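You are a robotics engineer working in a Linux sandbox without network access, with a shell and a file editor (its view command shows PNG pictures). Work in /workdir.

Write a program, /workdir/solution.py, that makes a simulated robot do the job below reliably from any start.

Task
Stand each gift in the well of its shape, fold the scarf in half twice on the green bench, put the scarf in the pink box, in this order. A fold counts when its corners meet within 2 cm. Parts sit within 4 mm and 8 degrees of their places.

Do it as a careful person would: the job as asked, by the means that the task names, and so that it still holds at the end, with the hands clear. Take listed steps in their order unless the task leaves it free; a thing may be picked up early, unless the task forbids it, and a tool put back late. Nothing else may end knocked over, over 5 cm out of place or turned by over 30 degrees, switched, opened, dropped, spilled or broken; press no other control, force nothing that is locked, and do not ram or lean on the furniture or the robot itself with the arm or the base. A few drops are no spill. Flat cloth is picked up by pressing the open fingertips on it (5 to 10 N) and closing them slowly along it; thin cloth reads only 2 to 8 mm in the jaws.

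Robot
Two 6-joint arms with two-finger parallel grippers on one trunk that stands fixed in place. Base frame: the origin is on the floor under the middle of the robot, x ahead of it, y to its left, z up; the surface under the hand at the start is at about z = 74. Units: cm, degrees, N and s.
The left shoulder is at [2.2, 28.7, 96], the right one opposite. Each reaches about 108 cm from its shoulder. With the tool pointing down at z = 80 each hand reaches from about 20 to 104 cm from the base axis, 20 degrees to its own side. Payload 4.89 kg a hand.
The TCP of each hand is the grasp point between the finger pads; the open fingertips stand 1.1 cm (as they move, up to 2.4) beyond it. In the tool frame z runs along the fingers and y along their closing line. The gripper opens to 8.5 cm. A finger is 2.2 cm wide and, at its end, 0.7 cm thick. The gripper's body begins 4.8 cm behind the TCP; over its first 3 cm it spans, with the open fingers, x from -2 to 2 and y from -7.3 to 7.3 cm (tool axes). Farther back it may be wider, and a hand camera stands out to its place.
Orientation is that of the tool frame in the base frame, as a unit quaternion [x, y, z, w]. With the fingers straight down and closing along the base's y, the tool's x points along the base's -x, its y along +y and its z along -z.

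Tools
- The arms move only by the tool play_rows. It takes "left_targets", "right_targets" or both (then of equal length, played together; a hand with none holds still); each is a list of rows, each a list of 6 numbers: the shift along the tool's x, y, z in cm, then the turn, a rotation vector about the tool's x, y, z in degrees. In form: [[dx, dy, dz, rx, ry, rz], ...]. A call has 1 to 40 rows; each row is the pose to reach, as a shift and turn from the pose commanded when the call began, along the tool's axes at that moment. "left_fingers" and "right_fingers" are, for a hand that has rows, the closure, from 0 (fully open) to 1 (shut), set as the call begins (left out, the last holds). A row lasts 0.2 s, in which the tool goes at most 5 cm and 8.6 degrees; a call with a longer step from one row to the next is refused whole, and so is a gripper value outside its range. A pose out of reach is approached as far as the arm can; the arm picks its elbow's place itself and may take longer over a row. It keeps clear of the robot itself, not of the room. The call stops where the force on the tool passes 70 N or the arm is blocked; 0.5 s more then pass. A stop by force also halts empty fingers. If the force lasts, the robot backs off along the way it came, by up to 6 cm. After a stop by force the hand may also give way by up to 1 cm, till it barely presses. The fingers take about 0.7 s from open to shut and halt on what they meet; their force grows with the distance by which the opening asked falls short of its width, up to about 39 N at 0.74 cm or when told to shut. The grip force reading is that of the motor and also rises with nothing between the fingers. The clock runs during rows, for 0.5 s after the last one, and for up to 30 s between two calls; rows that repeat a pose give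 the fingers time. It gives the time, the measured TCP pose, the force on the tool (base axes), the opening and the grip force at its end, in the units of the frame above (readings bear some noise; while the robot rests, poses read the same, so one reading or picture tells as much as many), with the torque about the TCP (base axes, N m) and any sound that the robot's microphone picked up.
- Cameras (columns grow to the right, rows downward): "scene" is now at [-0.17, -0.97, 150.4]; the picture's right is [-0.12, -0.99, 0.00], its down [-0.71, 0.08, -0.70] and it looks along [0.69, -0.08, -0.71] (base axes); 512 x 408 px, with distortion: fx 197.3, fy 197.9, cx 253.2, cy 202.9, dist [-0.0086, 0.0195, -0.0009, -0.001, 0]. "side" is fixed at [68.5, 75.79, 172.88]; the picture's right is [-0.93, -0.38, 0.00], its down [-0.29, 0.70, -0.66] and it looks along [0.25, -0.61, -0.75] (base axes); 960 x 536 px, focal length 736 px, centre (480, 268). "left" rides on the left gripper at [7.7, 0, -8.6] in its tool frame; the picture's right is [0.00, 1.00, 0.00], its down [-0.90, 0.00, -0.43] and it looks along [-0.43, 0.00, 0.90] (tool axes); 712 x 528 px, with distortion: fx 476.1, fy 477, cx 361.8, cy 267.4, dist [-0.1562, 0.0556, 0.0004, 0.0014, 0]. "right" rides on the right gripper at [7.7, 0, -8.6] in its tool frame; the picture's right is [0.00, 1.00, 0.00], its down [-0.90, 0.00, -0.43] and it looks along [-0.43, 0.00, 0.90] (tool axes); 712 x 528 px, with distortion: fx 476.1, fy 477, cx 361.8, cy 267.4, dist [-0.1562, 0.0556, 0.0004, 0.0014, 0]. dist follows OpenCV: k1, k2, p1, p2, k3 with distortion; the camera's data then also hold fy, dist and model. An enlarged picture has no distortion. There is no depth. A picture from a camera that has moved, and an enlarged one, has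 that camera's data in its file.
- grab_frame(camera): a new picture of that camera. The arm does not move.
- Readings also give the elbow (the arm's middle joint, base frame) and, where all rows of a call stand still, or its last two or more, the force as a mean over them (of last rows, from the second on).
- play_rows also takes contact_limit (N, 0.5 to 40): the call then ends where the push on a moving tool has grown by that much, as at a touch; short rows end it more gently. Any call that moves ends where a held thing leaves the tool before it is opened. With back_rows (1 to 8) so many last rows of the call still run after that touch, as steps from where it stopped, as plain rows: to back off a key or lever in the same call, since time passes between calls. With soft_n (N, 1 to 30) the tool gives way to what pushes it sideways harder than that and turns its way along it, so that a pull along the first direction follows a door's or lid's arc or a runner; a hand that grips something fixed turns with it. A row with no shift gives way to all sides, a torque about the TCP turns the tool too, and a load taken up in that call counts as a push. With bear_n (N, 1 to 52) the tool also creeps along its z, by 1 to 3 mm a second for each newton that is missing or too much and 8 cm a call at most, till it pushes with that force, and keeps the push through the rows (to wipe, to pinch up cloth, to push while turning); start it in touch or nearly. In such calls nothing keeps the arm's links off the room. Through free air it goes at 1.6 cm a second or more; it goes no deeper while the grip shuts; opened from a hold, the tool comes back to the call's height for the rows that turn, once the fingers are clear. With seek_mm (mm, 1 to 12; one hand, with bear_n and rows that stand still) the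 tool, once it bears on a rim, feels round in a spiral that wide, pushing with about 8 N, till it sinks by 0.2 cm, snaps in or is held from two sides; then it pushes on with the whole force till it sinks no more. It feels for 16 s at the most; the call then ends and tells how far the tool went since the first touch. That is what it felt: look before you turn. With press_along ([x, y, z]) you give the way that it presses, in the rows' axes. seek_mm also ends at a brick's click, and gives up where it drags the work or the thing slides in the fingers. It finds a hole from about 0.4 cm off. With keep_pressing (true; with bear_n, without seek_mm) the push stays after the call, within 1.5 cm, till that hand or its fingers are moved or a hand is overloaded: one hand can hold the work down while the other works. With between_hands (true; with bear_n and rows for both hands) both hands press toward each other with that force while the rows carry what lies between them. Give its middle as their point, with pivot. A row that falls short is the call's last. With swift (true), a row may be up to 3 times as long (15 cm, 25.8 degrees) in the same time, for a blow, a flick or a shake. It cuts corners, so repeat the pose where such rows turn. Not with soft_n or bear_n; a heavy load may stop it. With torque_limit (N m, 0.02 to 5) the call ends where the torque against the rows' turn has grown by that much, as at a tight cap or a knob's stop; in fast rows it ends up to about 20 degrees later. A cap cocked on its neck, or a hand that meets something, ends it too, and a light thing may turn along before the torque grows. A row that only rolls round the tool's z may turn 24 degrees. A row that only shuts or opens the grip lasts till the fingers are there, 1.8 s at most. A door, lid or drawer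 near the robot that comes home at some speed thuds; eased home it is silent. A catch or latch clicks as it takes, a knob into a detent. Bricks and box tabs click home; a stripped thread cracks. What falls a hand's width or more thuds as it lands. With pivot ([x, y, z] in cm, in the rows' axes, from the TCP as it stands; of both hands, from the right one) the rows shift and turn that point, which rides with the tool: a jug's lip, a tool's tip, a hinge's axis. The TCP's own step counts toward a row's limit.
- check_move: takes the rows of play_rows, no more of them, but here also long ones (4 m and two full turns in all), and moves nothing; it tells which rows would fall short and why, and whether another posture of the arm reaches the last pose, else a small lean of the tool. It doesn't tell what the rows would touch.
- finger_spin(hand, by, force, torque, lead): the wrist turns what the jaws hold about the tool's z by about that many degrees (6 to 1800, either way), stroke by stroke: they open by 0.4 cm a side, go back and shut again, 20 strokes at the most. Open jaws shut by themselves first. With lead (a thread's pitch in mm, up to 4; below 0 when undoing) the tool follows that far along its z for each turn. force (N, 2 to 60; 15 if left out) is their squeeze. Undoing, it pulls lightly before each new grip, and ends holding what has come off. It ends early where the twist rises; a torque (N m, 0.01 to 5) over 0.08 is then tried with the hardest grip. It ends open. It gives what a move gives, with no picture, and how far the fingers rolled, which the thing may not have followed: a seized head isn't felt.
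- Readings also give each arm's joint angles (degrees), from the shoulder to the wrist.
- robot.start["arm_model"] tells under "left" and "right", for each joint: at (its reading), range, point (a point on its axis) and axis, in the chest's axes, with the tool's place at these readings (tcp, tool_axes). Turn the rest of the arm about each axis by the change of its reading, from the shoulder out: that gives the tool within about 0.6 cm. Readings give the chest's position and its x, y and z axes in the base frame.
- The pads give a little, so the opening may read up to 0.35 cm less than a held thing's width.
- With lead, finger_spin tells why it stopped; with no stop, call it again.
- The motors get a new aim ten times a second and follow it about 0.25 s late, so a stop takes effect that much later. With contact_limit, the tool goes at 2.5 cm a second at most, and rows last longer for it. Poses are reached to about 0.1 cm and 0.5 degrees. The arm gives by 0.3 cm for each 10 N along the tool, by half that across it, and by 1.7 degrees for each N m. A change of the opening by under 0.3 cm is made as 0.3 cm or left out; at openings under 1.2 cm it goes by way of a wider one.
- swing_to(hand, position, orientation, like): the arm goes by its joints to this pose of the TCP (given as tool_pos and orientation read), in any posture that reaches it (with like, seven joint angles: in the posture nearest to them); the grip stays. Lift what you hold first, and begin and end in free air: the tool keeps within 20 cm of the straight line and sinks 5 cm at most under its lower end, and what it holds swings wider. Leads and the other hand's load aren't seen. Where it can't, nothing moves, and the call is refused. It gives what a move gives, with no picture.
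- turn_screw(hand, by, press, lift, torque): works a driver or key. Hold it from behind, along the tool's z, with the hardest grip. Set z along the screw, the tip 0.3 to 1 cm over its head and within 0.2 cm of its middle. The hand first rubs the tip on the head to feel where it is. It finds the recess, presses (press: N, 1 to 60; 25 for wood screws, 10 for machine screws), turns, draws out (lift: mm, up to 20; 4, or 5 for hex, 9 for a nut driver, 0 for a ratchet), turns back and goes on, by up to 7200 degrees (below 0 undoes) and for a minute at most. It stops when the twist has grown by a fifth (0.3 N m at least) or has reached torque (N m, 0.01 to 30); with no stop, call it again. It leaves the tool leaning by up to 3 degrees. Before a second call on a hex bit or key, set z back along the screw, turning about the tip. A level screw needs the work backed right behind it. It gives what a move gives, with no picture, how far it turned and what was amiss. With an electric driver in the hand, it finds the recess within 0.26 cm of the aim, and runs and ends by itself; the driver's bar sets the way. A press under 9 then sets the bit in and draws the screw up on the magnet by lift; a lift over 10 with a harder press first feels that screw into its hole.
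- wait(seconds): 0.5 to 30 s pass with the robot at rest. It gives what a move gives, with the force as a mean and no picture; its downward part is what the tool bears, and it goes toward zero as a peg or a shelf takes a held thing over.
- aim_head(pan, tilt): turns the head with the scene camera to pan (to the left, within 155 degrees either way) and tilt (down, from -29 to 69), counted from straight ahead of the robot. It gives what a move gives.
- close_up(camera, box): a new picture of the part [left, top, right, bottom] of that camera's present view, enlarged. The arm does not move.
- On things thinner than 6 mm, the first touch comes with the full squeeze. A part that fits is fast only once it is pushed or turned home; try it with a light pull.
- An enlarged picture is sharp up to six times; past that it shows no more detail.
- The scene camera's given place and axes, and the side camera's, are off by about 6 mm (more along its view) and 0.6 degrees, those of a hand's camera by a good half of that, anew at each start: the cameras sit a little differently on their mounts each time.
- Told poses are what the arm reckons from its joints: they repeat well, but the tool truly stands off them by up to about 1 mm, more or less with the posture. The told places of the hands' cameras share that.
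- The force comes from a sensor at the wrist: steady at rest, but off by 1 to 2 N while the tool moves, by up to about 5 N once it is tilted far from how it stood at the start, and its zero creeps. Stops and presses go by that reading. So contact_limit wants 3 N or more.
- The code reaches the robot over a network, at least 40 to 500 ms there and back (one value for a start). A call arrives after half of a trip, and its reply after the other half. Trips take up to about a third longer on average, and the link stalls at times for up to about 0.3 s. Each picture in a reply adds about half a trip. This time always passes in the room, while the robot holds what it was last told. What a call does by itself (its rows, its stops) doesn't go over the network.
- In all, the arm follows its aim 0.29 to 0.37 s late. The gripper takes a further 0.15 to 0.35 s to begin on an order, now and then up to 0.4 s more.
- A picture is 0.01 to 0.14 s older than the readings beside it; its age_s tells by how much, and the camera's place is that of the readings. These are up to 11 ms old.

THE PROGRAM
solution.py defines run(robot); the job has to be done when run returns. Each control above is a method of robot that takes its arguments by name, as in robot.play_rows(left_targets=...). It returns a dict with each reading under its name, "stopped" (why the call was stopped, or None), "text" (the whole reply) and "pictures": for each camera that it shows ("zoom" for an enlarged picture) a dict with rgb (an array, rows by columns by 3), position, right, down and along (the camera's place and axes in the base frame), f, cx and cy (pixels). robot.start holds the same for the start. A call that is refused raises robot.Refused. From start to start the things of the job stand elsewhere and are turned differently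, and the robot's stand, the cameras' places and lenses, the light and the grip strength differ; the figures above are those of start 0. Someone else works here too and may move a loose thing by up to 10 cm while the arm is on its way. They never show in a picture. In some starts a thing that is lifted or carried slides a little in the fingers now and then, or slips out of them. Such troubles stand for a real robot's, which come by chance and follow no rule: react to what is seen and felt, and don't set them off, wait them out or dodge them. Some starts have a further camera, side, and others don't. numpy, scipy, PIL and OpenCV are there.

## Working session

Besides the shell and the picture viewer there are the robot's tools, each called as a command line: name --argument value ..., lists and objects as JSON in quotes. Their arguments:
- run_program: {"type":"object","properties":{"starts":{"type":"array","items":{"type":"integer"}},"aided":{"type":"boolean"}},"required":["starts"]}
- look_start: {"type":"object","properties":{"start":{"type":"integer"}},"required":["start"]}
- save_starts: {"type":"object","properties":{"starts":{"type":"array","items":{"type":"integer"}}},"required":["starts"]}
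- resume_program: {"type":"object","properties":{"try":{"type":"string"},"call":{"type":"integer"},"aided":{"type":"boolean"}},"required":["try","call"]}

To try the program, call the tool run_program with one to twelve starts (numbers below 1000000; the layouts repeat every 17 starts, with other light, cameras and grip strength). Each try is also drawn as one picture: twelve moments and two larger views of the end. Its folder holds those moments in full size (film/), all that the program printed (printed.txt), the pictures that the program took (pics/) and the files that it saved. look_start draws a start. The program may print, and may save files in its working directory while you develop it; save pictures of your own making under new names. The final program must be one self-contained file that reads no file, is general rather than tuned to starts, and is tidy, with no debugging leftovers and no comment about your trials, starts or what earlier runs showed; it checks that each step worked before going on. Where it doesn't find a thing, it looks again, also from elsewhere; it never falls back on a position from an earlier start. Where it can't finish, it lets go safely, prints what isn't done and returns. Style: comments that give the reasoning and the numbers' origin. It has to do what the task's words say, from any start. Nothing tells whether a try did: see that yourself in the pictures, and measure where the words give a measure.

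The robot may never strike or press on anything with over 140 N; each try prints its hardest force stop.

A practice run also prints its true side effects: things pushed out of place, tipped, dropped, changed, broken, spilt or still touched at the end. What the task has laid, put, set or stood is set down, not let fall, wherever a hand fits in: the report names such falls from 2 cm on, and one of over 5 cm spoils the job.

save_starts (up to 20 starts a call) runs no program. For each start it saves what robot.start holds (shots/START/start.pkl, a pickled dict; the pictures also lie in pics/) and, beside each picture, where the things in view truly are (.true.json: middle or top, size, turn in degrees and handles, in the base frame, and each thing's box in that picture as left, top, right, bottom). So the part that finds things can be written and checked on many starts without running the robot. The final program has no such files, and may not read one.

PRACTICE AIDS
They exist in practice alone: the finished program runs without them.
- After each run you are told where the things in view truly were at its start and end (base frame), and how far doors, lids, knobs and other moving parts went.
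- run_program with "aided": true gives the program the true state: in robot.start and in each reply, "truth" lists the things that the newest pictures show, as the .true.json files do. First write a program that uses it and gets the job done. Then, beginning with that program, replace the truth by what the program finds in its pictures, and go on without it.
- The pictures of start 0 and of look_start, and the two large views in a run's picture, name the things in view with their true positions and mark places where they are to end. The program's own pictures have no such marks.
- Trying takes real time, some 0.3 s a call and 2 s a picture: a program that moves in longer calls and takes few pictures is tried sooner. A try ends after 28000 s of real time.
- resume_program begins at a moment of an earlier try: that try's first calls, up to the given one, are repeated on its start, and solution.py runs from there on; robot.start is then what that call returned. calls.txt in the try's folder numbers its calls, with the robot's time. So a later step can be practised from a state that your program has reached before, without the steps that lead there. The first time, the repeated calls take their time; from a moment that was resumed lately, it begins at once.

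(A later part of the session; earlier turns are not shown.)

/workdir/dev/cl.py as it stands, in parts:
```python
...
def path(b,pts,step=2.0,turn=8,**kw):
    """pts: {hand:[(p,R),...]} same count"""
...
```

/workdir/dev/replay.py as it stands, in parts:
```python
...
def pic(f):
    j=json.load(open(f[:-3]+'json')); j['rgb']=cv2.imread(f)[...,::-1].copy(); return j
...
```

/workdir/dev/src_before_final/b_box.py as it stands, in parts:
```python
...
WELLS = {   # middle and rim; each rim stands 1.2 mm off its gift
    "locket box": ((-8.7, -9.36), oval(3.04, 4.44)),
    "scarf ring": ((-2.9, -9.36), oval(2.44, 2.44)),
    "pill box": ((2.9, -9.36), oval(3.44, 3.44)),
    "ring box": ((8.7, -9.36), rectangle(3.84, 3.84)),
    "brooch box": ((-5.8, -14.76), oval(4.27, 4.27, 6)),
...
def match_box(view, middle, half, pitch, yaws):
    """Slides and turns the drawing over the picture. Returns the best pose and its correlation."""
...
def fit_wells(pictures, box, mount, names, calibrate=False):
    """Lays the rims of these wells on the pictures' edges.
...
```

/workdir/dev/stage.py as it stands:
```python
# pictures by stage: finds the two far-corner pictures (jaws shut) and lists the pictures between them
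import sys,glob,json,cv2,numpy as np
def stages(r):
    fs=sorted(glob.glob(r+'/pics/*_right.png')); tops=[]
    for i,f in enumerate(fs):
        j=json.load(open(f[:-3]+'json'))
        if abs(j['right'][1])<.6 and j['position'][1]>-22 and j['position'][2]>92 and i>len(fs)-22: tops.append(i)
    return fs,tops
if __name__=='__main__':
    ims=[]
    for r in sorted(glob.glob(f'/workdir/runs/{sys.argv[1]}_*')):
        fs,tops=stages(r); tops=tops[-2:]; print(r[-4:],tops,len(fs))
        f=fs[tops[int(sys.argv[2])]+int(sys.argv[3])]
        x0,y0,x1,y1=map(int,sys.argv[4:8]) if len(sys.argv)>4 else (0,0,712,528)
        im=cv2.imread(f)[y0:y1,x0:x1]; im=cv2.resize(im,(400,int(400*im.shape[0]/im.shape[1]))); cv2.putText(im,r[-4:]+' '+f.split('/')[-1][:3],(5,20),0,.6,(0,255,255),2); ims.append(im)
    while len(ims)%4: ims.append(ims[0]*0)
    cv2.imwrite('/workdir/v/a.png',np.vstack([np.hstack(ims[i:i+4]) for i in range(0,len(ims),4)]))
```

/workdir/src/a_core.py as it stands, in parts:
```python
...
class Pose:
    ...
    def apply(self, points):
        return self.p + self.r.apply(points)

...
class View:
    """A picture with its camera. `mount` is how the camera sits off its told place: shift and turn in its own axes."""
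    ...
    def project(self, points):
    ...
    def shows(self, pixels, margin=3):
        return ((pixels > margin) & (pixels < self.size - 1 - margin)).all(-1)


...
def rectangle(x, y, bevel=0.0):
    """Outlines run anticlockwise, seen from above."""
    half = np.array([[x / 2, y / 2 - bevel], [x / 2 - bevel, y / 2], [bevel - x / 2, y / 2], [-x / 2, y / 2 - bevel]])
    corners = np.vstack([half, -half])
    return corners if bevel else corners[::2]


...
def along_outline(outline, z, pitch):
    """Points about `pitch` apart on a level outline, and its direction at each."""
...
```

View /workdir/runs/082_start4015/film.png

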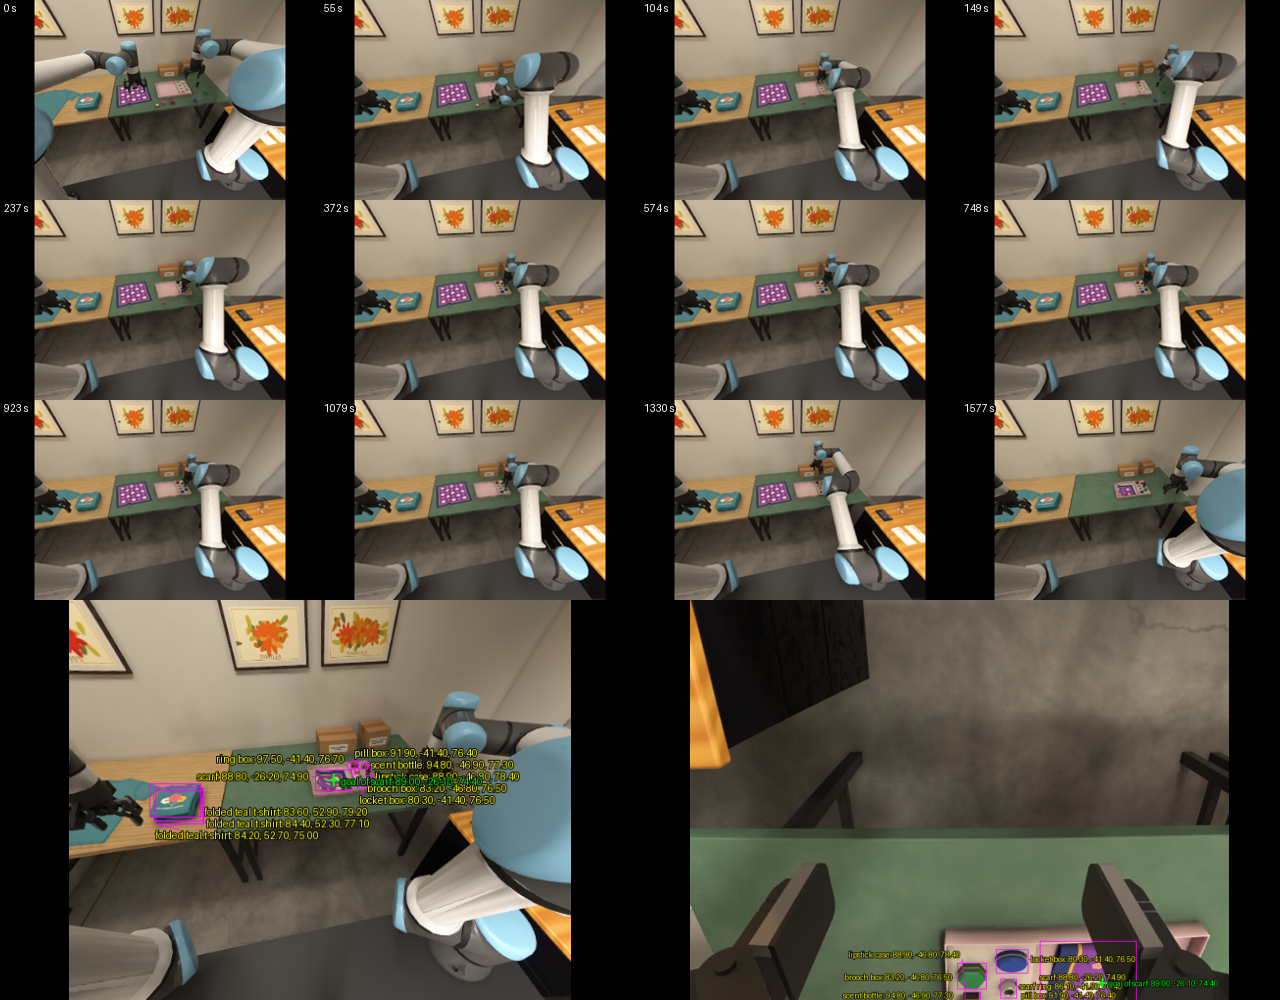

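```bash
cd /workdir && ls runs/082_start4015/pics | grep png | tr '\n' ' '; echo; awk '{print $1,$2,$4}' runs/082_start4015/calls.txt | grep grab | tr '\n' ';' | cut -c1-5000; sed -n 1,140p src/d_station.py
```

```text
000_left.png 000_right.png 000_scene.png 000_side.png 005_right.png 008_right.png 015_right.png 017_right.png 020_right.png 023_right.png 027_right.png 031_right.png 038_right.png 051_right.png 054_right.png 064_right.png 070_right.png 081_right.png 084_right.png 094_right.png 099_right.png 1000_right.png 1004_right.png 1016_right.png 1024_right.png 1037_right.png 1040_right.png 1045_right.png 1057_right.png 1065_right.png 1076_right.png 1079_right.png 107_right.png 1096_right.png 115_right.png 119_right.png 122_right.png 125_right.png 130_right.png 140_right.png 148_right.png 151_right.png 155_right.png 158_right.png 162_right.png 173_right.png 175_right.png 181_right.png 186_right.png 193_right.png 195_right.png 204_right.png 210_right.png 217_right.png 220_right.png 228_right.png 234_right.png 243_right.png 246_right.png 251_right.png 256_right.png 266_right.png 268_right.png 325_right.png 328_right.png 331_right.png 335_right.png 339_right.png 348_right.png 351_right.png 407_right.png 410_right.png 413_right.png 416_right.png 420_right.png 427_right.png 429_right.png 479_right.png 482_right.png 485_right.png 489_right.png 493_right.png 499_right.png 506_right.png 509_right.png 512_right.png 516_right.png 520_right.png 529_right.png 531_right.png 579_right.png 582_right.png 585_right.png 588_right.png 592_right.png 602_right.png 604_right.png 655_right.png 658_right.png 661_right.png 664_right.png 668_right.png 677_right.png 679_right.png 730_right.png 733_right.png 736_right.png 739_right.png 742_right.png 745_right.png 748_right.png 752_right.png 762_right.png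 764_right.png 815_right.png 818_right.png 821_right.png 824_right.png 827_right.png 830_right.png 833_right.png 838_right.png 847_right.png 849_right.png 857_right.png 861_right.png 864_right.png 867_right.png 870_right.png 873_right.png 877_right.png 880_right.png 883_right.png 886_right.png 889_right.png 892_right.png 895_right.png 898_right.png 901_right.png 904_right.png 907_right.png 910_right.png 913_right.png 916_right.png 920_right.png 923_right.png 926_right.png 929_right.png 932_right.png 935_right.png 938_right.png 941_right.png 944_right.png 947_right.png 950_right.png 953_right.png 956_right.png 959_right.png 963_right.png 966_right.png 969_right.png 972_right.png 976_right.png 981_right.png 987_right.png 
4 6.6 grab_frame;7 9.4 grab_frame;12 20.4 grab_frame;14 24.5 grab_frame;16 28.6 grab_frame;19 33.1 grab_frame;22 40.1 grab_frame;25 44.1 grab_frame;31 49.6 grab_frame;42 60.5 grab_frame;44 68.0 grab_frame;52 79.7 grab_frame;57 85.1 grab_frame;66 95.7 grab_frame;68 104.5 grab_frame;76 116.5 grab_frame;81 120.6 grab_frame;88 128.8 grab_frame;95 138.0 grab_frame;98 141.8 grab_frame;101 145.5 grab_frame;104 149.2 grab_frame;108 155.1 grab_frame;117 165.6 grab_frame;124 174.7 grab_frame;127 178.5 grab_frame;130 182.2 grab_frame;133 185.9 grab_frame;137 191.6 grab_frame;146 202.2 grab_frame;148 206.7 grab_frame;153 214.9 grab_frame;158 219.2 grab_frame;164 226.2 grab_frame;166 232.9 grab_frame;174 244.8 grab_frame;179 250.7 grab_frame;186 258.9 grab_frame;188 264.2 grab_frame;196 276.4 grab_frame;201 281.3 grab_frame;210 292.0 grab_frame;212 300.5 grab_frame;217 308.7 grab_frame;222 314.6 grab_frame;231 324.6 grab_frame;233 329.1 grab_frame;286 406.2 grab_frame;289 410.0 grab_frame;292 413.7 grab_frame;295 417.4 grab_frame;299 424.1 grab_frame;308 433.9 grab_frame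;310 441.2 grab_frame;363 521.7 grab_frame;366 525.5 grab_frame;369 529.2 grab_frame;372 532.9 grab_frame;376 539.4 grab_frame;382 545.3 grab_frame;384 552.6 grab_frame;432 627.1 grab_frame;435 630.9 grab_frame;438 634.5 grab_frame;441 638.2 grab_frame;445 645.1 grab_frame;451 651.1 grab_frame;458 662.9 grab_frame;461 666.7 grab_frame;464 670.3 grab_frame;467 674.0 grab_frame;471 680.7 grab_frame;480 690.3 grab_frame;482 695.7 grab_frame;528 767.4 grab_frame;531 771.1 grab_frame;534 774.8 grab_frame;537 778.6 grab_frame;541 785.2 grab_frame;550 795.0 grab_frame;552 802.3 grab_frame;601 878.8 grab_frame;604 882.5 grab_frame;607 886.2 grab_frame;610 889.9 grab_frame;614 896.7 grab_frame;623 906.3 grab_frame;625 913.6 grab_frame;674 989.2 grab_frame;677 993.0 grab_frame;680 996.7 grab_frame;683 1000.3 grab_frame;686 1008.6 grab_frame;689 1012.3 grab_frame;692 1015.9 grab_frame;696 1020.0 grab_frame;705 1029.8 grab_frame;707 1037.2 grab_frame;757 1110.5 grab_frame;760 1114.3 grab_frame;763 1117.9 grab_frame;766 1121.6 grab_frame;769 1127.0 grab_frame;772 1130.7 grab_frame;775 1134.4 grab_frame;779 1141.1 grab_frame;788 1150.9 grab_frame;790 1158.2 grab_frame;798 1170.1 grab_frame;802 1175.0 grab_frame;805 1178.7 grab_frame;808 1182.3 grab_frame;811 1191.0 grab_frame;814 1194.6 grab_frame;817 1198.3 grab_frame;820 1203.6 grab_frame;823 1207.3 grab_frame;826 1210.9 grab_frame;829 1218.5 grab_frame;832 1222.2 grab_frame;835 1225.9 grab_frame;838 1231.1 grab_frame;841 1234.8 grab_frame;844 1238.5 grab_frame;847 1246.8 grab_frame;850 1250.5 grab_frame;853 1254.2 grab_frame;856 1259.5 grab_frame;859 1263.2 grab_frame;862 1266.8 grab_frame;865 1274.1 grab_frame;868 1277.7 grab_frame;871 1281.4 grab_frame;874 1286.7 grab_frame;877 1290.4 grab_frame;880 1294.1 grab_frame;883 1301.5 grab_frame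;886 1305.2 grab_frame;889 1308.8 grab_frame;892 1314.2 grab_frame;895 1317.8 grab_frame;898 1321.5 grab_frame;901 1329.7 grab_frame;904 1333.4 grab_frame;907 1337.1 grab_frame;910 1340.8 grab_frame;914 1346.1 grab_frame;919 1349.0 grab_frame;925 1352.3 grab_frame;938 1379.7 grab_frame;942 1382.2 grab_frame;953 1407.0 grab_frame;961 1424.5 grab_frame;974 1456.8 grab_frame;977 1459.8 grab_frame;982 1463.4 grab_frame;993 1488.6 grab_frame;1001 1506.5 grab_frame;1012 1530.3 grab_frame;1015 1534.0 grab_frame;1031 1571.8 grab_frame;


# ---------------------------------------------------------------- the bench

class Station:
    """The robot at its bench. All measuring is done with the right hand's camera, calibrated on the box."""

    def __init__(self, robot):
        self.robot, self.arms = robot, Arms(robot)
        self.camera_in_hand = self.arms.pose("right").inv() * View(robot.start["pictures"]["right"]).told
        self.mount = np.zeros(6)
        self.level = 74.0           # the bench's height as told, until it has been touched
        self.box = None

    def look(self):
        return View(self.robot.grab_frame(camera="right")["pictures"]["right"], self.mount)

    def hand_in(self, view):
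        """The right hand's pose at the moment of this picture."""
        return view.told * self.camera_in_hand.inv()

    def travel(self, hand, goal, opening=None):
        """Takes an empty hand there, over the tops of all things: the tallest stands 7.6 cm high, in its well."""
        here = self.arms.pose(hand)
        safe = self.level + 8.6 + tip_length(0)
        if here.p[2] < safe - 0.3:
            self.arms.go({hand: [here.at_height(safe)] * 2}, step=3)
        self.arms.go({hand: [goal.at_height(max(goal.p[2], safe))] + [goal] * 3}, opening=opening)

    def look_at(self, point, height, slant):
        """A picture with this point in its middle; where the arm is too short, from nearer its shoulder."""
        inward = np.sign(-42 - point[1])        # the right arm stands at y = -42
        for more, aside in ((0, 0), (8, 0), (8, 8), (16, 8), (16, 16), (24, 16), (32, 20)):
            slopes = np.tan(np.radians([min(slant + more, 55), aside]))
            pose = camera_at(point + height * np.array([-slopes[0], inward * slopes[1], 1]), 0, min(slant + more, 55))
            if self.arms.reaches("right", [pose]):
                self.travel("right", pose, FULL_OPENING)
                return self.look()
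        raise Trouble(f"there is no view of {np.round(point)}")

    def look_round(self, point):
        """Pictures of this point from near, from the left, the front and the right."""
        views = []
        for yaw in (-65, 0, 65):
            for less in (0, 15, 30):        # the nearer to the front, the less the arm has to stretch
                way = yaw - np.sign(yaw) * less
                pose = camera_at(point + 24 * UP - (11 + less / 5) * heading(way), way, 32 + less / 3)
                if self.arms.reaches("right", [pose]):
                    self.travel("right", pose, FULL_OPENING)
                    views.append(self.look())
                    break
        if len(views) < 2:
            raise Trouble(f"there are no near views of {np.round(point)}")
        return views

    def park(self, hand):
        self.travel(hand, Pose([48, 48 * SIDE[hand], self.level + 28], fingers_down()), FULL_OPENING)

    def clear_hands(self):
        """Lays down on the bench what the hands still hold, and parks them."""
        holding = [hand for hand in SIDE if self.arms.grips_gift(hand) or self.arms.opening(hand) < 1.0]
        if holding:
            inner = self.box.p[0] - 19          # the bench begins 26 cm before the box's middle
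            over = {hand: self.arms.pose(hand) + [max(0, inner - self.arms.pose(hand).p[0]), 0, 2] for hand in holding}
            self.arms.move({hand: [pose] for hand, pose in over.items()}, step=1.5)
            down = {hand: [pose.at_height(self.level + 3.5)] for hand, pose in over.items()}
            self.arms.move(down, step=0.5, contact_limit=4)
            self.arms.set_jaws(holding, FULL_OPENING)
        for hand in SIDE:
            self.park(hand)

    def sight_box(self, near):
        """Finds the box to a few millimetres with the hand's camera. Returns it and how well it matches."""
        for _ in range(2):          # once more if it is well off the picture's middle
            view = self.look_at(near.p + [5, 0, 0], 46, 24)         # from here the fingers hide none of it
            box, match = match_box(view, near.p, (14, 14), 0.4, near.yaw + np.arange(-24, 25, 2))
            note("  sight", box.p, round(box.yaw), round(match, 2))
            if np.linalg.norm(box.p - near.p) < 5:
                break
            near = box
        return box, match

    def find_box(self):
        """Spots the box with the head's camera and confirms it with the hand's; else looks round, the hands parked."""
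        picture, sightings = self.robot.start["pictures"]["scene"], []
        self.park("left")
        for pan in (-10, -35, 15, None):
            box, match = match_box(View(picture), [85, 0, self.level], (45, 60), 1.0, range(0, 360, 8))
            note("  spot", box.p, round(box.yaw), round(match, 2))
            if match > 0.5:
                with contextlib.suppress(Trouble):
                    sightings.append(self.sight_box(box))
            # In full view it matches by 0.8 or more; mistaken by a quarter or half turn, by 0.7 at most.
            box, match = max(sightings, key=lambda sighting: sighting[1], default=(None, 0))
            if match > (0.55 if pan is None else 0.75):
                return box
            if pan is not None:
                self.park("right")
                self.robot.aim_head(pan=pan, tilt=45)
                picture = self.robot.grab_frame(camera="scene")["pictures"]["scene"]
        raise Trouble("the pink box was not found")

    def survey(self):
        """Feels for the bench's height, then fits the box and the camera's mount to views of the wells from four places."""
        box = self.find_box()
        pictures = [self.look_at(box.apply([-3, -6, 0]), 36, 8).picture]
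        self.travel("right", tips_at(box.apply(COMPARTMENT + [-5, 0, 1.5]), fingers_down(), FULL_OPENING))
        self.arms.touch("right", 3.5)
        self.level = self.arms.pose("right").p[2] - tip_length(FULL_OPENING) - BOX_FLOOR
        box = box.at_height(self.level)
        for yaw, place in ((90, [-1, -15.5, 15]), (0, [-5, -12, 15]), (-90, [-4, -8.5, 15])):
            self.travel("right", Pose(box.apply(place), fingers_down(yaw)))
            pictures.append(self.look().picture)
        self.box, self.mount, found = fit_wells(pictures, box, self.mount, list(WELLS), calibrate=True)
        note("cal", self.box.p, self.box.yaw, self.mount, found, self.level)
        if found < 0.5:
            raise Trouble("the wells were not made out")

    def follow_box(self):
        """Fits the box anew if it is no longer where it was."""
        box, match = self.sight_box(self.box)
        if match > 0.6 and (np.linalg.norm(box.p - self.box.p) > 1.0 or abs(wrap(box.yaw - self.box.yaw)) > 3):
            pictures = [view.picture for view in self.look_round(box.apply(INSERT))]
            self.box = fit_wells(pictures, box, self.mount, list(WELLS))[0]

    def ground(self, points):
        """The height of the bench, the box's floor or the insert's top under these points."""
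        local = self.box.inv().apply(points)
        inside = (np.abs(local[..., :2]) < np.array(BOX_SIZE) / 2).all(-1)
        return self.level + inside * np.where(local[..., 1] < INSERT_EDGE, INSERT_TOP, BOX_FLOOR)

    def bench_tint(self, view):
        """The bench's tint in this picture: the commonest one among the greenish."""
        tints = tint(view.tones[:FINGER_ROW:4, ::4]).reshape(-1, 2)
        green = tints[tints.sum(1) <= np.percentile(tints.sum(1), 30)]
        return np.median(green, 0)
```

```bash
cd /workdir && cat > dev/pm.py <<'E'
import sys
from PIL import Image, ImageDraw
d=sys.argv[1]; ids=sys.argv[2].split(','); cols=int(sys.argv[3]) if len(sys.argv)>3 else 3
s=float(sys.argv[4]) if len(sys.argv)>4 else 0.75
w,h=int(712*s),int(528*s)
M=Image.new('RGB',(w*cols,h*-(-len(ids)//cols)))
for i,k in enumerate(ids):
    im=Image.open(f'{d}/pics/{int(k):03d}_right.png').convert('RGB').resize((w,h))
    ImageDraw.Draw(im).text((4,4),k,fill=(255,255,0))
    M.paste(im,(w*(i%cols),h*(i//cols)))
M.save('/tmp/pm.png')
E
python3 dev/pm.py runs/082_start4015 210,217,220,228,234,243,246,251,256,266,268,325 3
```

```text
(no output)
```

View /tmp/pm.png

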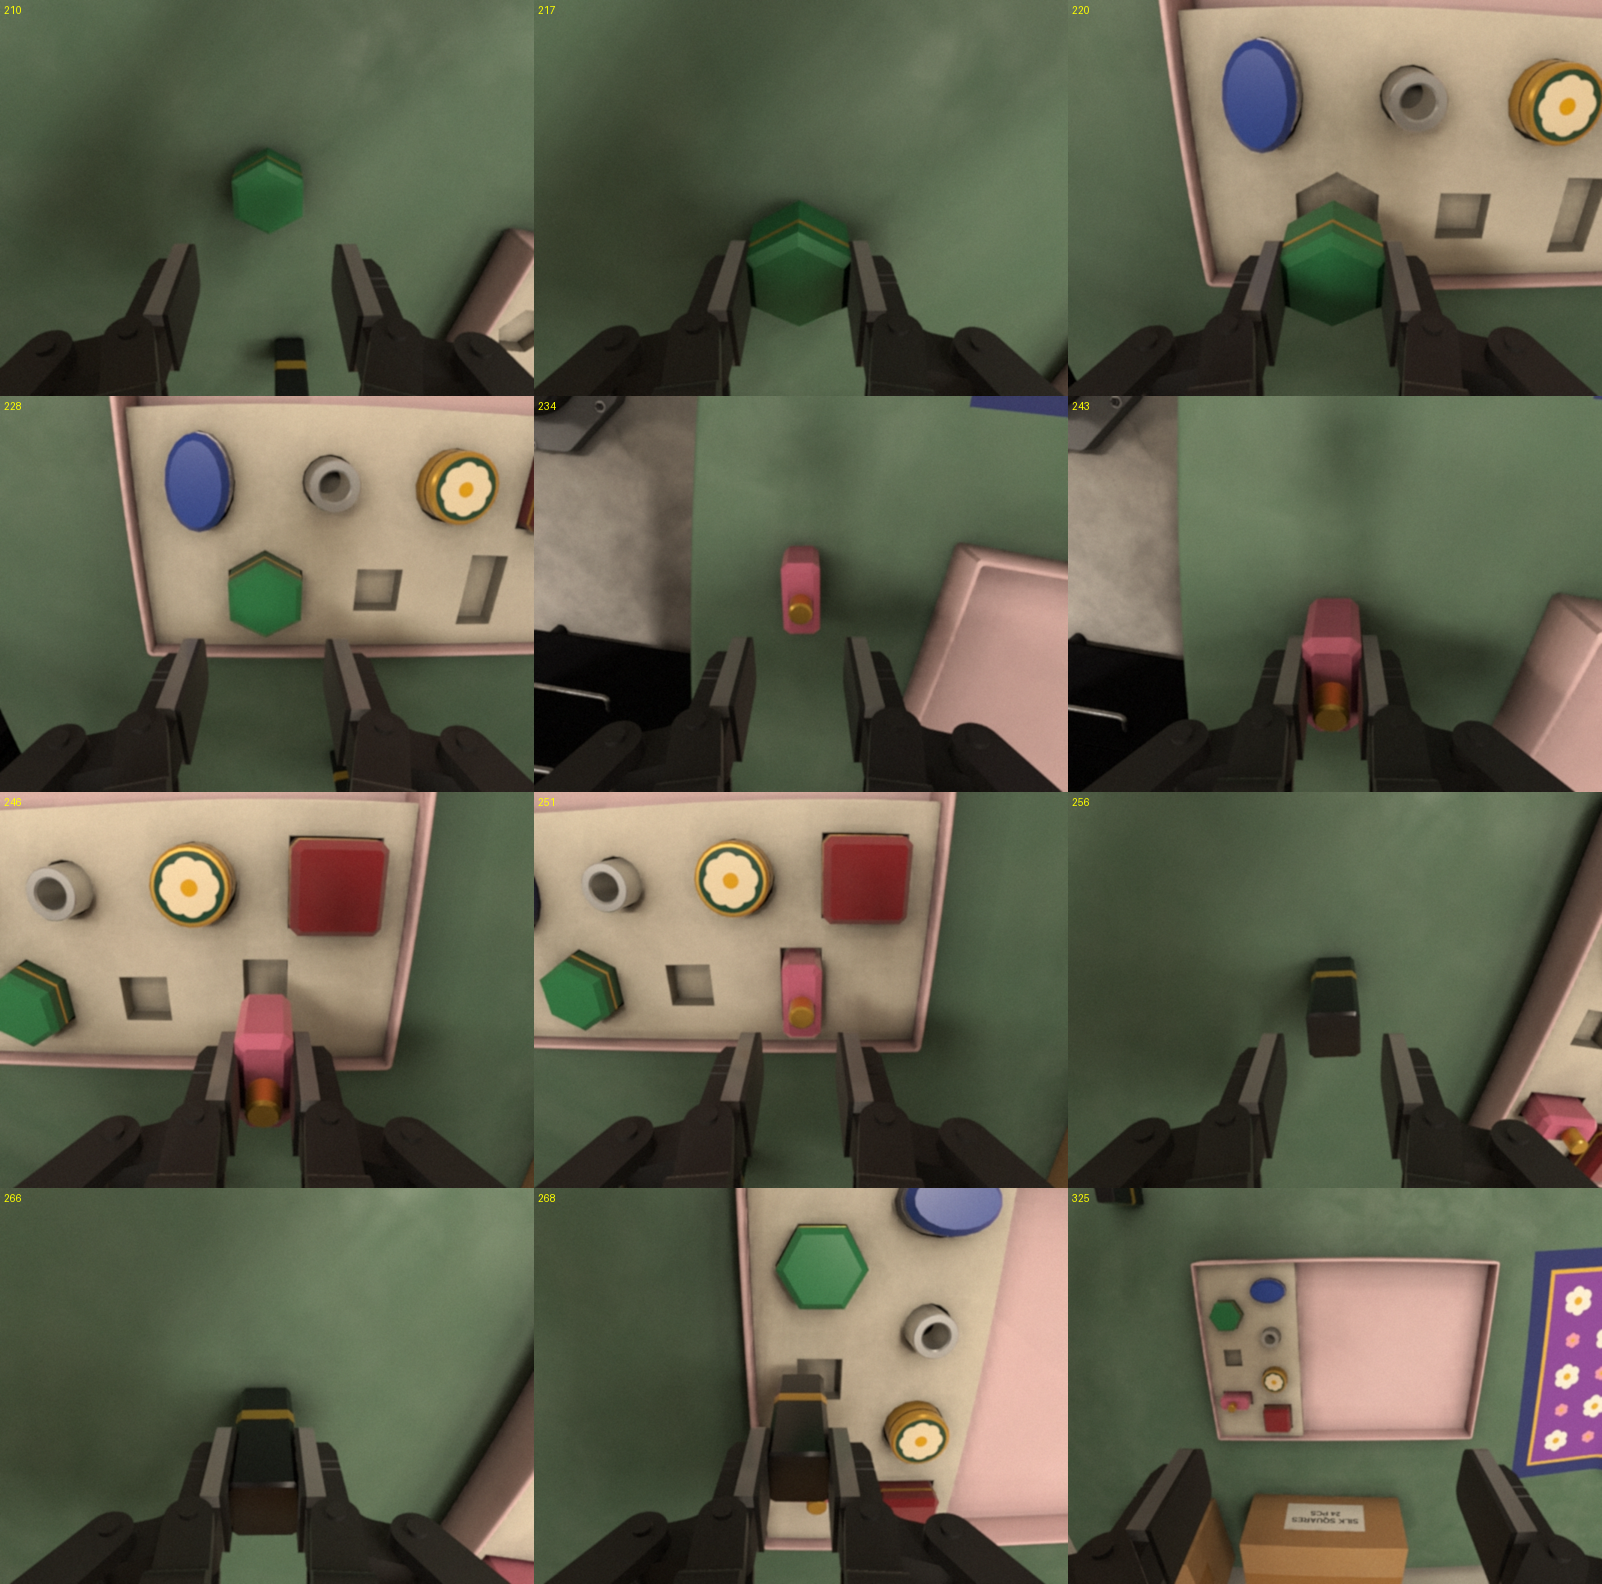

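```bash
cd /workdir && cat src/b_box.py | sed -n 1,91p; cat runs/082_start4015/pics/256_right.json | head -c 1200; sed -n 215,240p runs/082_start4015/calls.txt; sed -n 1,30p dev/replay.py
```

```text
# ---------------------------------------------------------------- the pink box
# Its frame stands on the bench under its middle, with y along its length, away from the wells.
# All sizes were measured in pictures from several sides.

BOX_SIZE = (24.5, 36.7)
BOX_RIM, BOX_FLOOR, INSERT_TOP, WELL_FLOOR = 3.0, 0.4, 2.2, 1.2     # heights over the bench
INSERT_EDGE = -6.0                                                  # the insert fills the box up to this y
INSERT = np.array([0.0, -12.0, INSERT_TOP])                         # its middle
COMPARTMENT = np.array([0.0, 6.0, BOX_FLOOR])                       # middle of the rest, 24 cm square
WELLS = {   # middle and rim; each rim stands 1.2 mm off its gift
    "locket box": ((-8.7, -9.36), oval(3.04, 4.44)),
    "scarf ring": ((-2.9, -9.36), oval(2.44, 2.44)),
    "pill box": ((2.9, -9.36), oval(3.44, 3.44)),
    "ring box": ((8.7, -9.36), rectangle(3.84, 3.84)),
    "brooch box": ((-5.8, -14.76), oval(4.27, 4.27, 6)),
    "lipstick case": ((0.0, -14.76), rectangle(2.34, 2.34)),
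    "scent bottle": ((5.8, -14.76), rectangle(2.04, 4.04)),
}
BENCH_GREEN, BOX_PINK, INSERT_CREAM, WELL_SHADE = (80, 110, 85), (210, 170, 170), (190, 178, 155), (125, 116, 100)


def brightness_and_tint(tones):
    """Tints count double: unlike brightness, they do not change in the shade of an arm."""
    mean = tones.mean(-1, keepdims=True)
    return (0.5 * mean + 2.0 * (tones - mean)).astype(np.float32)


def box_drawing(pitch):
    """The box from above, with a strip of bench round it."""
    grid = plan_grid(np.zeros(3), np.array(BOX_SIZE) / 2 + 2.5, pitch)
    drawing = np.full(grid.shape, BENCH_GREEN, np.uint8)

    def paint(outline, colour):
        corners = (outline - grid[0, 0, :2])[:, ::-1] / pitch
        cv2.fillPoly(drawing, [np.int32(corners * 16)], colour, cv2.LINE_AA, 4)

    paint(rectangle(*BOX_SIZE), BOX_PINK)
    paint(rectangle(23.8, 12.0) + INSERT[:2], INSERT_CREAM)
    for middle, rim in WELLS.values():
        paint(rim + middle, WELL_SHADE)
    return brightness_and_tint(np.log(drawing + 8.0))


def match_box(view, middle, half, pitch, yaws):
    """Slides and turns the drawing over the picture. Returns the best pose and its correlation."""
    drawing = box_drawing(pitch)
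    tones = brightness_and_tint(view.tones)
    level = plan_grid(np.zeros(3), np.add(half, np.array(drawing.shape[:2]) * pitch / 2), pitch)
    best = (-1.0, None)
    for yaw in yaws:
        grid = turn("z", yaw).apply(level.reshape(-1, 3)).reshape(level.shape) + middle
        scores = cv2.matchTemplate(sample(tones, view.project(grid + INSERT_TOP * UP)), drawing, cv2.TM_CCOEFF_NORMED)
        _, score, _, (column, row) = cv2.minMaxLoc(scores)
        if score > best[0]:
            best = (score, Pose(grid[row + len(drawing) // 2, column + drawing.shape[1] // 2], turn("z", yaw)))
    return best[1], best[0]


def fit_wells(pictures, box, mount, names, calibrate=False):
    """Lays the rims of these wells on the pictures' edges.

    With `calibrate` the camera's mount is fitted as well, which takes views from several sides.
    Returns the box, the mount and the share of the rims that was found in its place.
    """
    rims = [along_outline(WELLS[name][1] + WELLS[name][0], INSERT_TOP, 0.3) for name in names]
    points, along = (np.vstack(part) for part in zip(*rims))

    def unpack(x):
        return Pose(box.p + [x[0], x[1], 0], turn("z", x[2]) * box.r), x[3:] if calibrate else mount

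    def misses(x):
        pose, guess = unpack(x)
        off = [((View(picture, guess).project(pose.apply(points)) - found) * normals).sum(1)[clear]
               for picture, (found, normals, clear) in zip(pictures, edges)]
        return np.concatenate(off + [x * 0.5])      # a weak pull to the told values fixes what no view shows

    x = np.r_[0.0, 0.0, 0.0, mount if calibrate else []]
    for reach in (0.7, 0.45, 0.25, 0.12, 0.08):
        pose, guess = unpack(x)
        edges = []
        for view in (View(picture, guess) for picture in pictures):
            pixels, normals = edge_normals(view, pose.apply(points), pose.r.apply(along))
            scale = view.focal[0] / np.linalg.norm(pose.apply(points).mean(0) - view.origin)
            # Seen from above these normals point into the well, which is darker than the insert's top.
            found, step = strongest_step(view, pixels, normals, max(2, round(reach * scale)), lambda d: -d.mean(-1))
            edges.append((found, normals, step > 0.025))
        fit = least_squares(misses, x, loss="cauchy", f_scale=max(0.5, 4 * reach))
        x = fit.x
    return (*unpack(x), (np.abs(fit.fun[:-len(x)]) < 1.2).sum() / (len(points) * len(pictures)))
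{"position": [81.45, -64.66, 92.54], "right": [-0.1792, 0.9838, 0.0041], "down": [0.8881, 0.16, 0.4307], "along": [0.4231, 0.0807, -0.9025], "f": 476.1, "cx": 361.8, "cy": 267.4, "fy": 477.0, "dist": [-0.1562, 0.0556, 0.0004, 0.0014, 0], "model": "radial", "age_s": 0.101}215 306.5 s play_rows
216 308.6 s play_rows
217 308.7 s grab_frame
218 309.0 s check_move
219 309.2 s check_move
220 310.4 s play_rows
221 314.5 s play_rows
222 314.6 s grab_frame
223 315.0 s check_move
224 315.1 s check_move
225 316.5 s play_rows
226 319.1 s play_rows
227 320.3 s play_rows
228 321.6 s play_rows
229 322.8 s play_rows
230 324.4 s play_rows
231 324.6 s grab_frame
232 328.9 s play_rows
233 329.1 s grab_frame
234 331.0 s play_rows
235 332.3 s play_rows
236 333.5 s play_rows
237 334.7 s play_rows
238 336.1 s play_rows
239 337.5 s play_rows
240 338.8 s play_rows
import sys,glob,json,cv2,numpy as np,importlib.util,pickle,os
sys.path.insert(0,'/workdir/dev')
from stage import stages
sp=importlib.util.spec_from_file_location('sol',os.environ.get('SOL','/workdir/solution.py')); S=importlib.util.module_from_spec(sp); sp.loader.exec_module(S)
np.set_printoptions(precision=2,suppress=True,linewidth=200)
def pic(f):
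    j=json.load(open(f[:-3]+'json')); j['rgb']=cv2.imread(f)[...,::-1].copy(); return j
def setup(r):
    fs,tops=stages(r); fs=[f for f in fs if not f.endswith('000_right.png')]; fs,tops=stages(r); tops=tops[-2:]
    st=S.Station.__new__(S.Station); st.level=74.0
    c=r+'/cal.pkl'
    if not os.path.exists(c):
        box,_=S.match_box(S.View(pic(r+'/pics/000_scene.png')),[85,0,74],(45,60),1.0,range(0,360,8))
        k=[i for i,f in enumerate(fs) if abs(pic(f)['right'][0])>.9][0] if 1 else 0
        box,m=S.match_box(S.View(pic(fs[k-2])),box.p,(14,14),.4,box.yaw+np.arange(-24,25,2))
        box,mount,found=S.fit_wells([pic(f) for f in fs[k-1:k+3]],box,np.zeros(6),list(S.WELLS),True)
        pickle.dump((box.p,box.yaw,mount,found),open(c,'wb'))
    p,yaw,st.mount,found=pickle.load(open(c,'rb')); st.box=S.Pose(p,S.turn('z',yaw))
    st.park=lambda h:None
    F=S.ScarfFolder.__new__(S.ScarfFolder); F.station=st
    q=[]
    st.look_at=lambda *a:S.View(pic(q.pop(0)),st.mount)
    # the edge picture: straight down, before the first fold
    e=[i for i,f in enumerate(fs[:tops[0]]) if pic(f)['along'][2]<-.999 and pic(f)['position'][2]>108][-1]
    q[:]=[fs[e]]; F.frame=F.find_edge()
    return F,fs,tops,q,e
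if __name__=='__main__':
  for r in sorted(glob.glob(f'/workdir/runs/{sys.argv[1]}')):
    F,fs,tops,q,e=setup(r); print(r[-4:],F.frame.p)
    for a,b in ((e+1,tops[0]),(tops[0]+1,tops[1]),(tops[1]+1,tops[1]+3)):
```

```bash
cd /workdir && cat > dev/boxtrack.py <<'E'
import sys,glob,os,re
sys.path.insert(0,'/workdir/dev')
from replay import *
r=sys.argv[1]; lo,hi=int(sys.argv[2]),int(sys.argv[3])
fs=sorted(glob.glob(r+'/pics/*_right.png'),key=lambda f:int(os.path.basename(f).split('_')[0]))[1:]
box,_=S.match_box(S.View(pic(r+'/pics/000_scene.png')),[85,0,74],(45,60),1.0,range(0,360,8))
k=[i for i,f in enumerate(fs) if abs(pic(f)['right'][0])>.9][0]
box,m=S.match_box(S.View(pic(fs[k-2])),box.p,(14,14),.4,box.yaw+np.arange(-24,25,2))
box,mount,found=S.fit_wells([pic(f) for f in fs[k-1:k+3]],box,np.zeros(6),list(S.WELLS),True)
print(box.p,box.yaw,mount,found)
ims=[]
for f in fs:
    n=int(os.path.basename(f).split('_')[0])
    if lo<=n<=hi:
        p=pic(f); v=S.View(p,mount)
        tcp=v.origin
        im=np.ascontiguousarray(p['rgb'])
        for pts in [S.along_outline(S.rectangle(*S.BOX_SIZE),3.0,.5)[0]]+[S.along_outline(w[1]+w[0],2.2,.3)[0] for w in S.WELLS.values()]:
            px=v.project(box.apply(pts))
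            for q in px[v.shows(px)]: cv2.circle(im,(int(round(q[0])),int(round(q[1]))),1,(0,255,255),-1)
        cv2.putText(im,str(n),(5,25),0,.8,(255,255,0),2)
        print(n,np.round(p['position'],1),np.round(p['along'],2),np.round(p['right'],2))
        ims.append(im)
while len(ims)%2: ims.append(ims[0]*0)
cv2.imwrite('/tmp/pm.png',np.vstack([np.hstack(ims[i:i+2]) for i in range(0,len(ims),2)])[...,::-1])
E
python3 dev/boxtrack.py runs/082_start4015 251 268
```

```text
[ 88.95 -33.45  74.  ] 0.01840916392022253 [ 0.25  0.05  0.24  0.08  0.12 -0.01] 0.9798728813559322
251 [ 94.8 -40.5  93.1] [-0.01 -0.43 -0.9 ] [ 1. -0. -0.]
256 [ 81.4 -64.7  92.5] [ 0.42  0.08 -0.9 ] [-0.18  0.98  0.  ]
266 [ 81.6 -65.2  88.3] [ 0.42  0.11 -0.9 ] [-0.25  0.97  0.  ]
268 [ 81.1 -48.2  93.5] [ 0.43 -0.   -0.9 ] [-0.01  1.   -0.01]
```

View /tmp/pm.png

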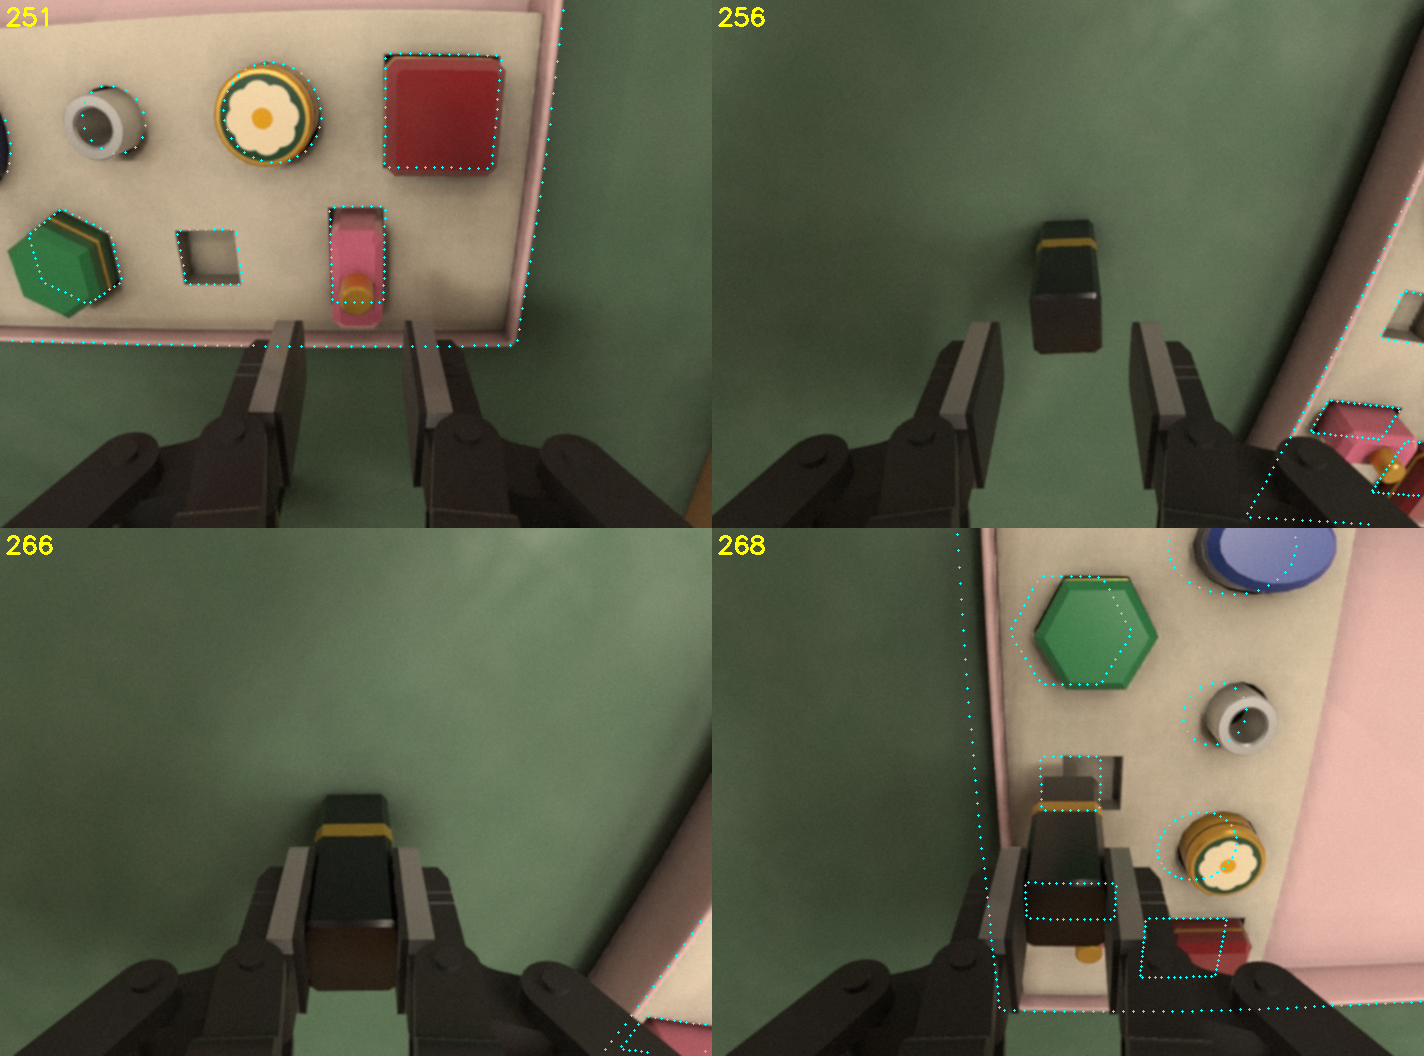

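```bash
cd /workdir && cat > /tmp/bt2.py <<'E'
import sys
sys.argv=['x','runs/082_start4015','0','0']
src=open('/workdir/dev/boxtrack.py').read().split('ims=[]')[0]
exec(src)
P=lambda n:pic(f'{r}/pics/{n:03d}_right.png')
for n in (325,407,479,506,579,655,730,815):
    b,m=S.match_box(S.View(P(n),mount),box.p,(14,14),0.4,box.yaw+np.arange(-24,25,2)); print(n,b.p-box.p,b.yaw,round(m,2))
for ids in ((733,736,739),(818,821,824),(861,864,867)):
    for dy in (0.8,1.2,1.6):
        b,_,f=S.fit_wells([P(n) for n in ids],box+[0,dy,0],mount,list(S.WELLS)); print(ids,dy,b.p-box.p,round(b.yaw,2),round(f,2))
E
python3 /tmp/bt2.py; python3 dev/pm.py runs/082_start4015 351,429,531,604,679,764,847,849,857 3
```

```text
[ 88.95 -33.45  74.  ] 0.01840916392022253 [ 0.25  0.05  0.24  0.08  0.12 -0.01] 0.9798728813559322
325 [-0.   0.8  0. ] 0.01840916392022253 0.71
407 [-0.   0.8  0. ] 0.01840916392022253 0.71
479 [-0.   0.8  0. ] 0.01840916392022253 0.71
506 [-0.   0.8  0. ] 0.01840916392022253 0.71
579 [-0.   0.8  0. ] 0.01840916392022253 0.71
655 [-0.   0.8  0. ] 0.01840916392022253 0.71
730 [-0.   0.8  0. ] 0.01840916392022253 0.71
815 [0.4 1.6 0. ] 0.01840916392022253 0.7
(733, 736, 739) 0.8 [0.05 0.91 0.  ] 0.17 0.38
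(733, 736, 739) 1.2 [0.05 0.91 0.  ] 0.17 0.38
(733, 736, 739) 1.6 [0.05 0.91 0.  ] 0.17 0.38
(818, 821, 824) 0.8 [-0.01  1.42  0.  ] -0.1 0.62
(818, 821, 824) 1.2 [-0.01  1.42  0.  ] -0.11 0.62
(818, 821, 824) 1.6 [-0.01  1.42  0.  ] -0.1 0.62
(861, 864, 867) 0.8 [-0.01  1.43  0.  ] -0.05 0.47
(861, 864, 867) 1.2 [-0.01  1.43  0.  ] -0.05 0.47
(861, 864, 867) 1.6 [-0.01  1.43  0.  ] -0.05 0.48
```

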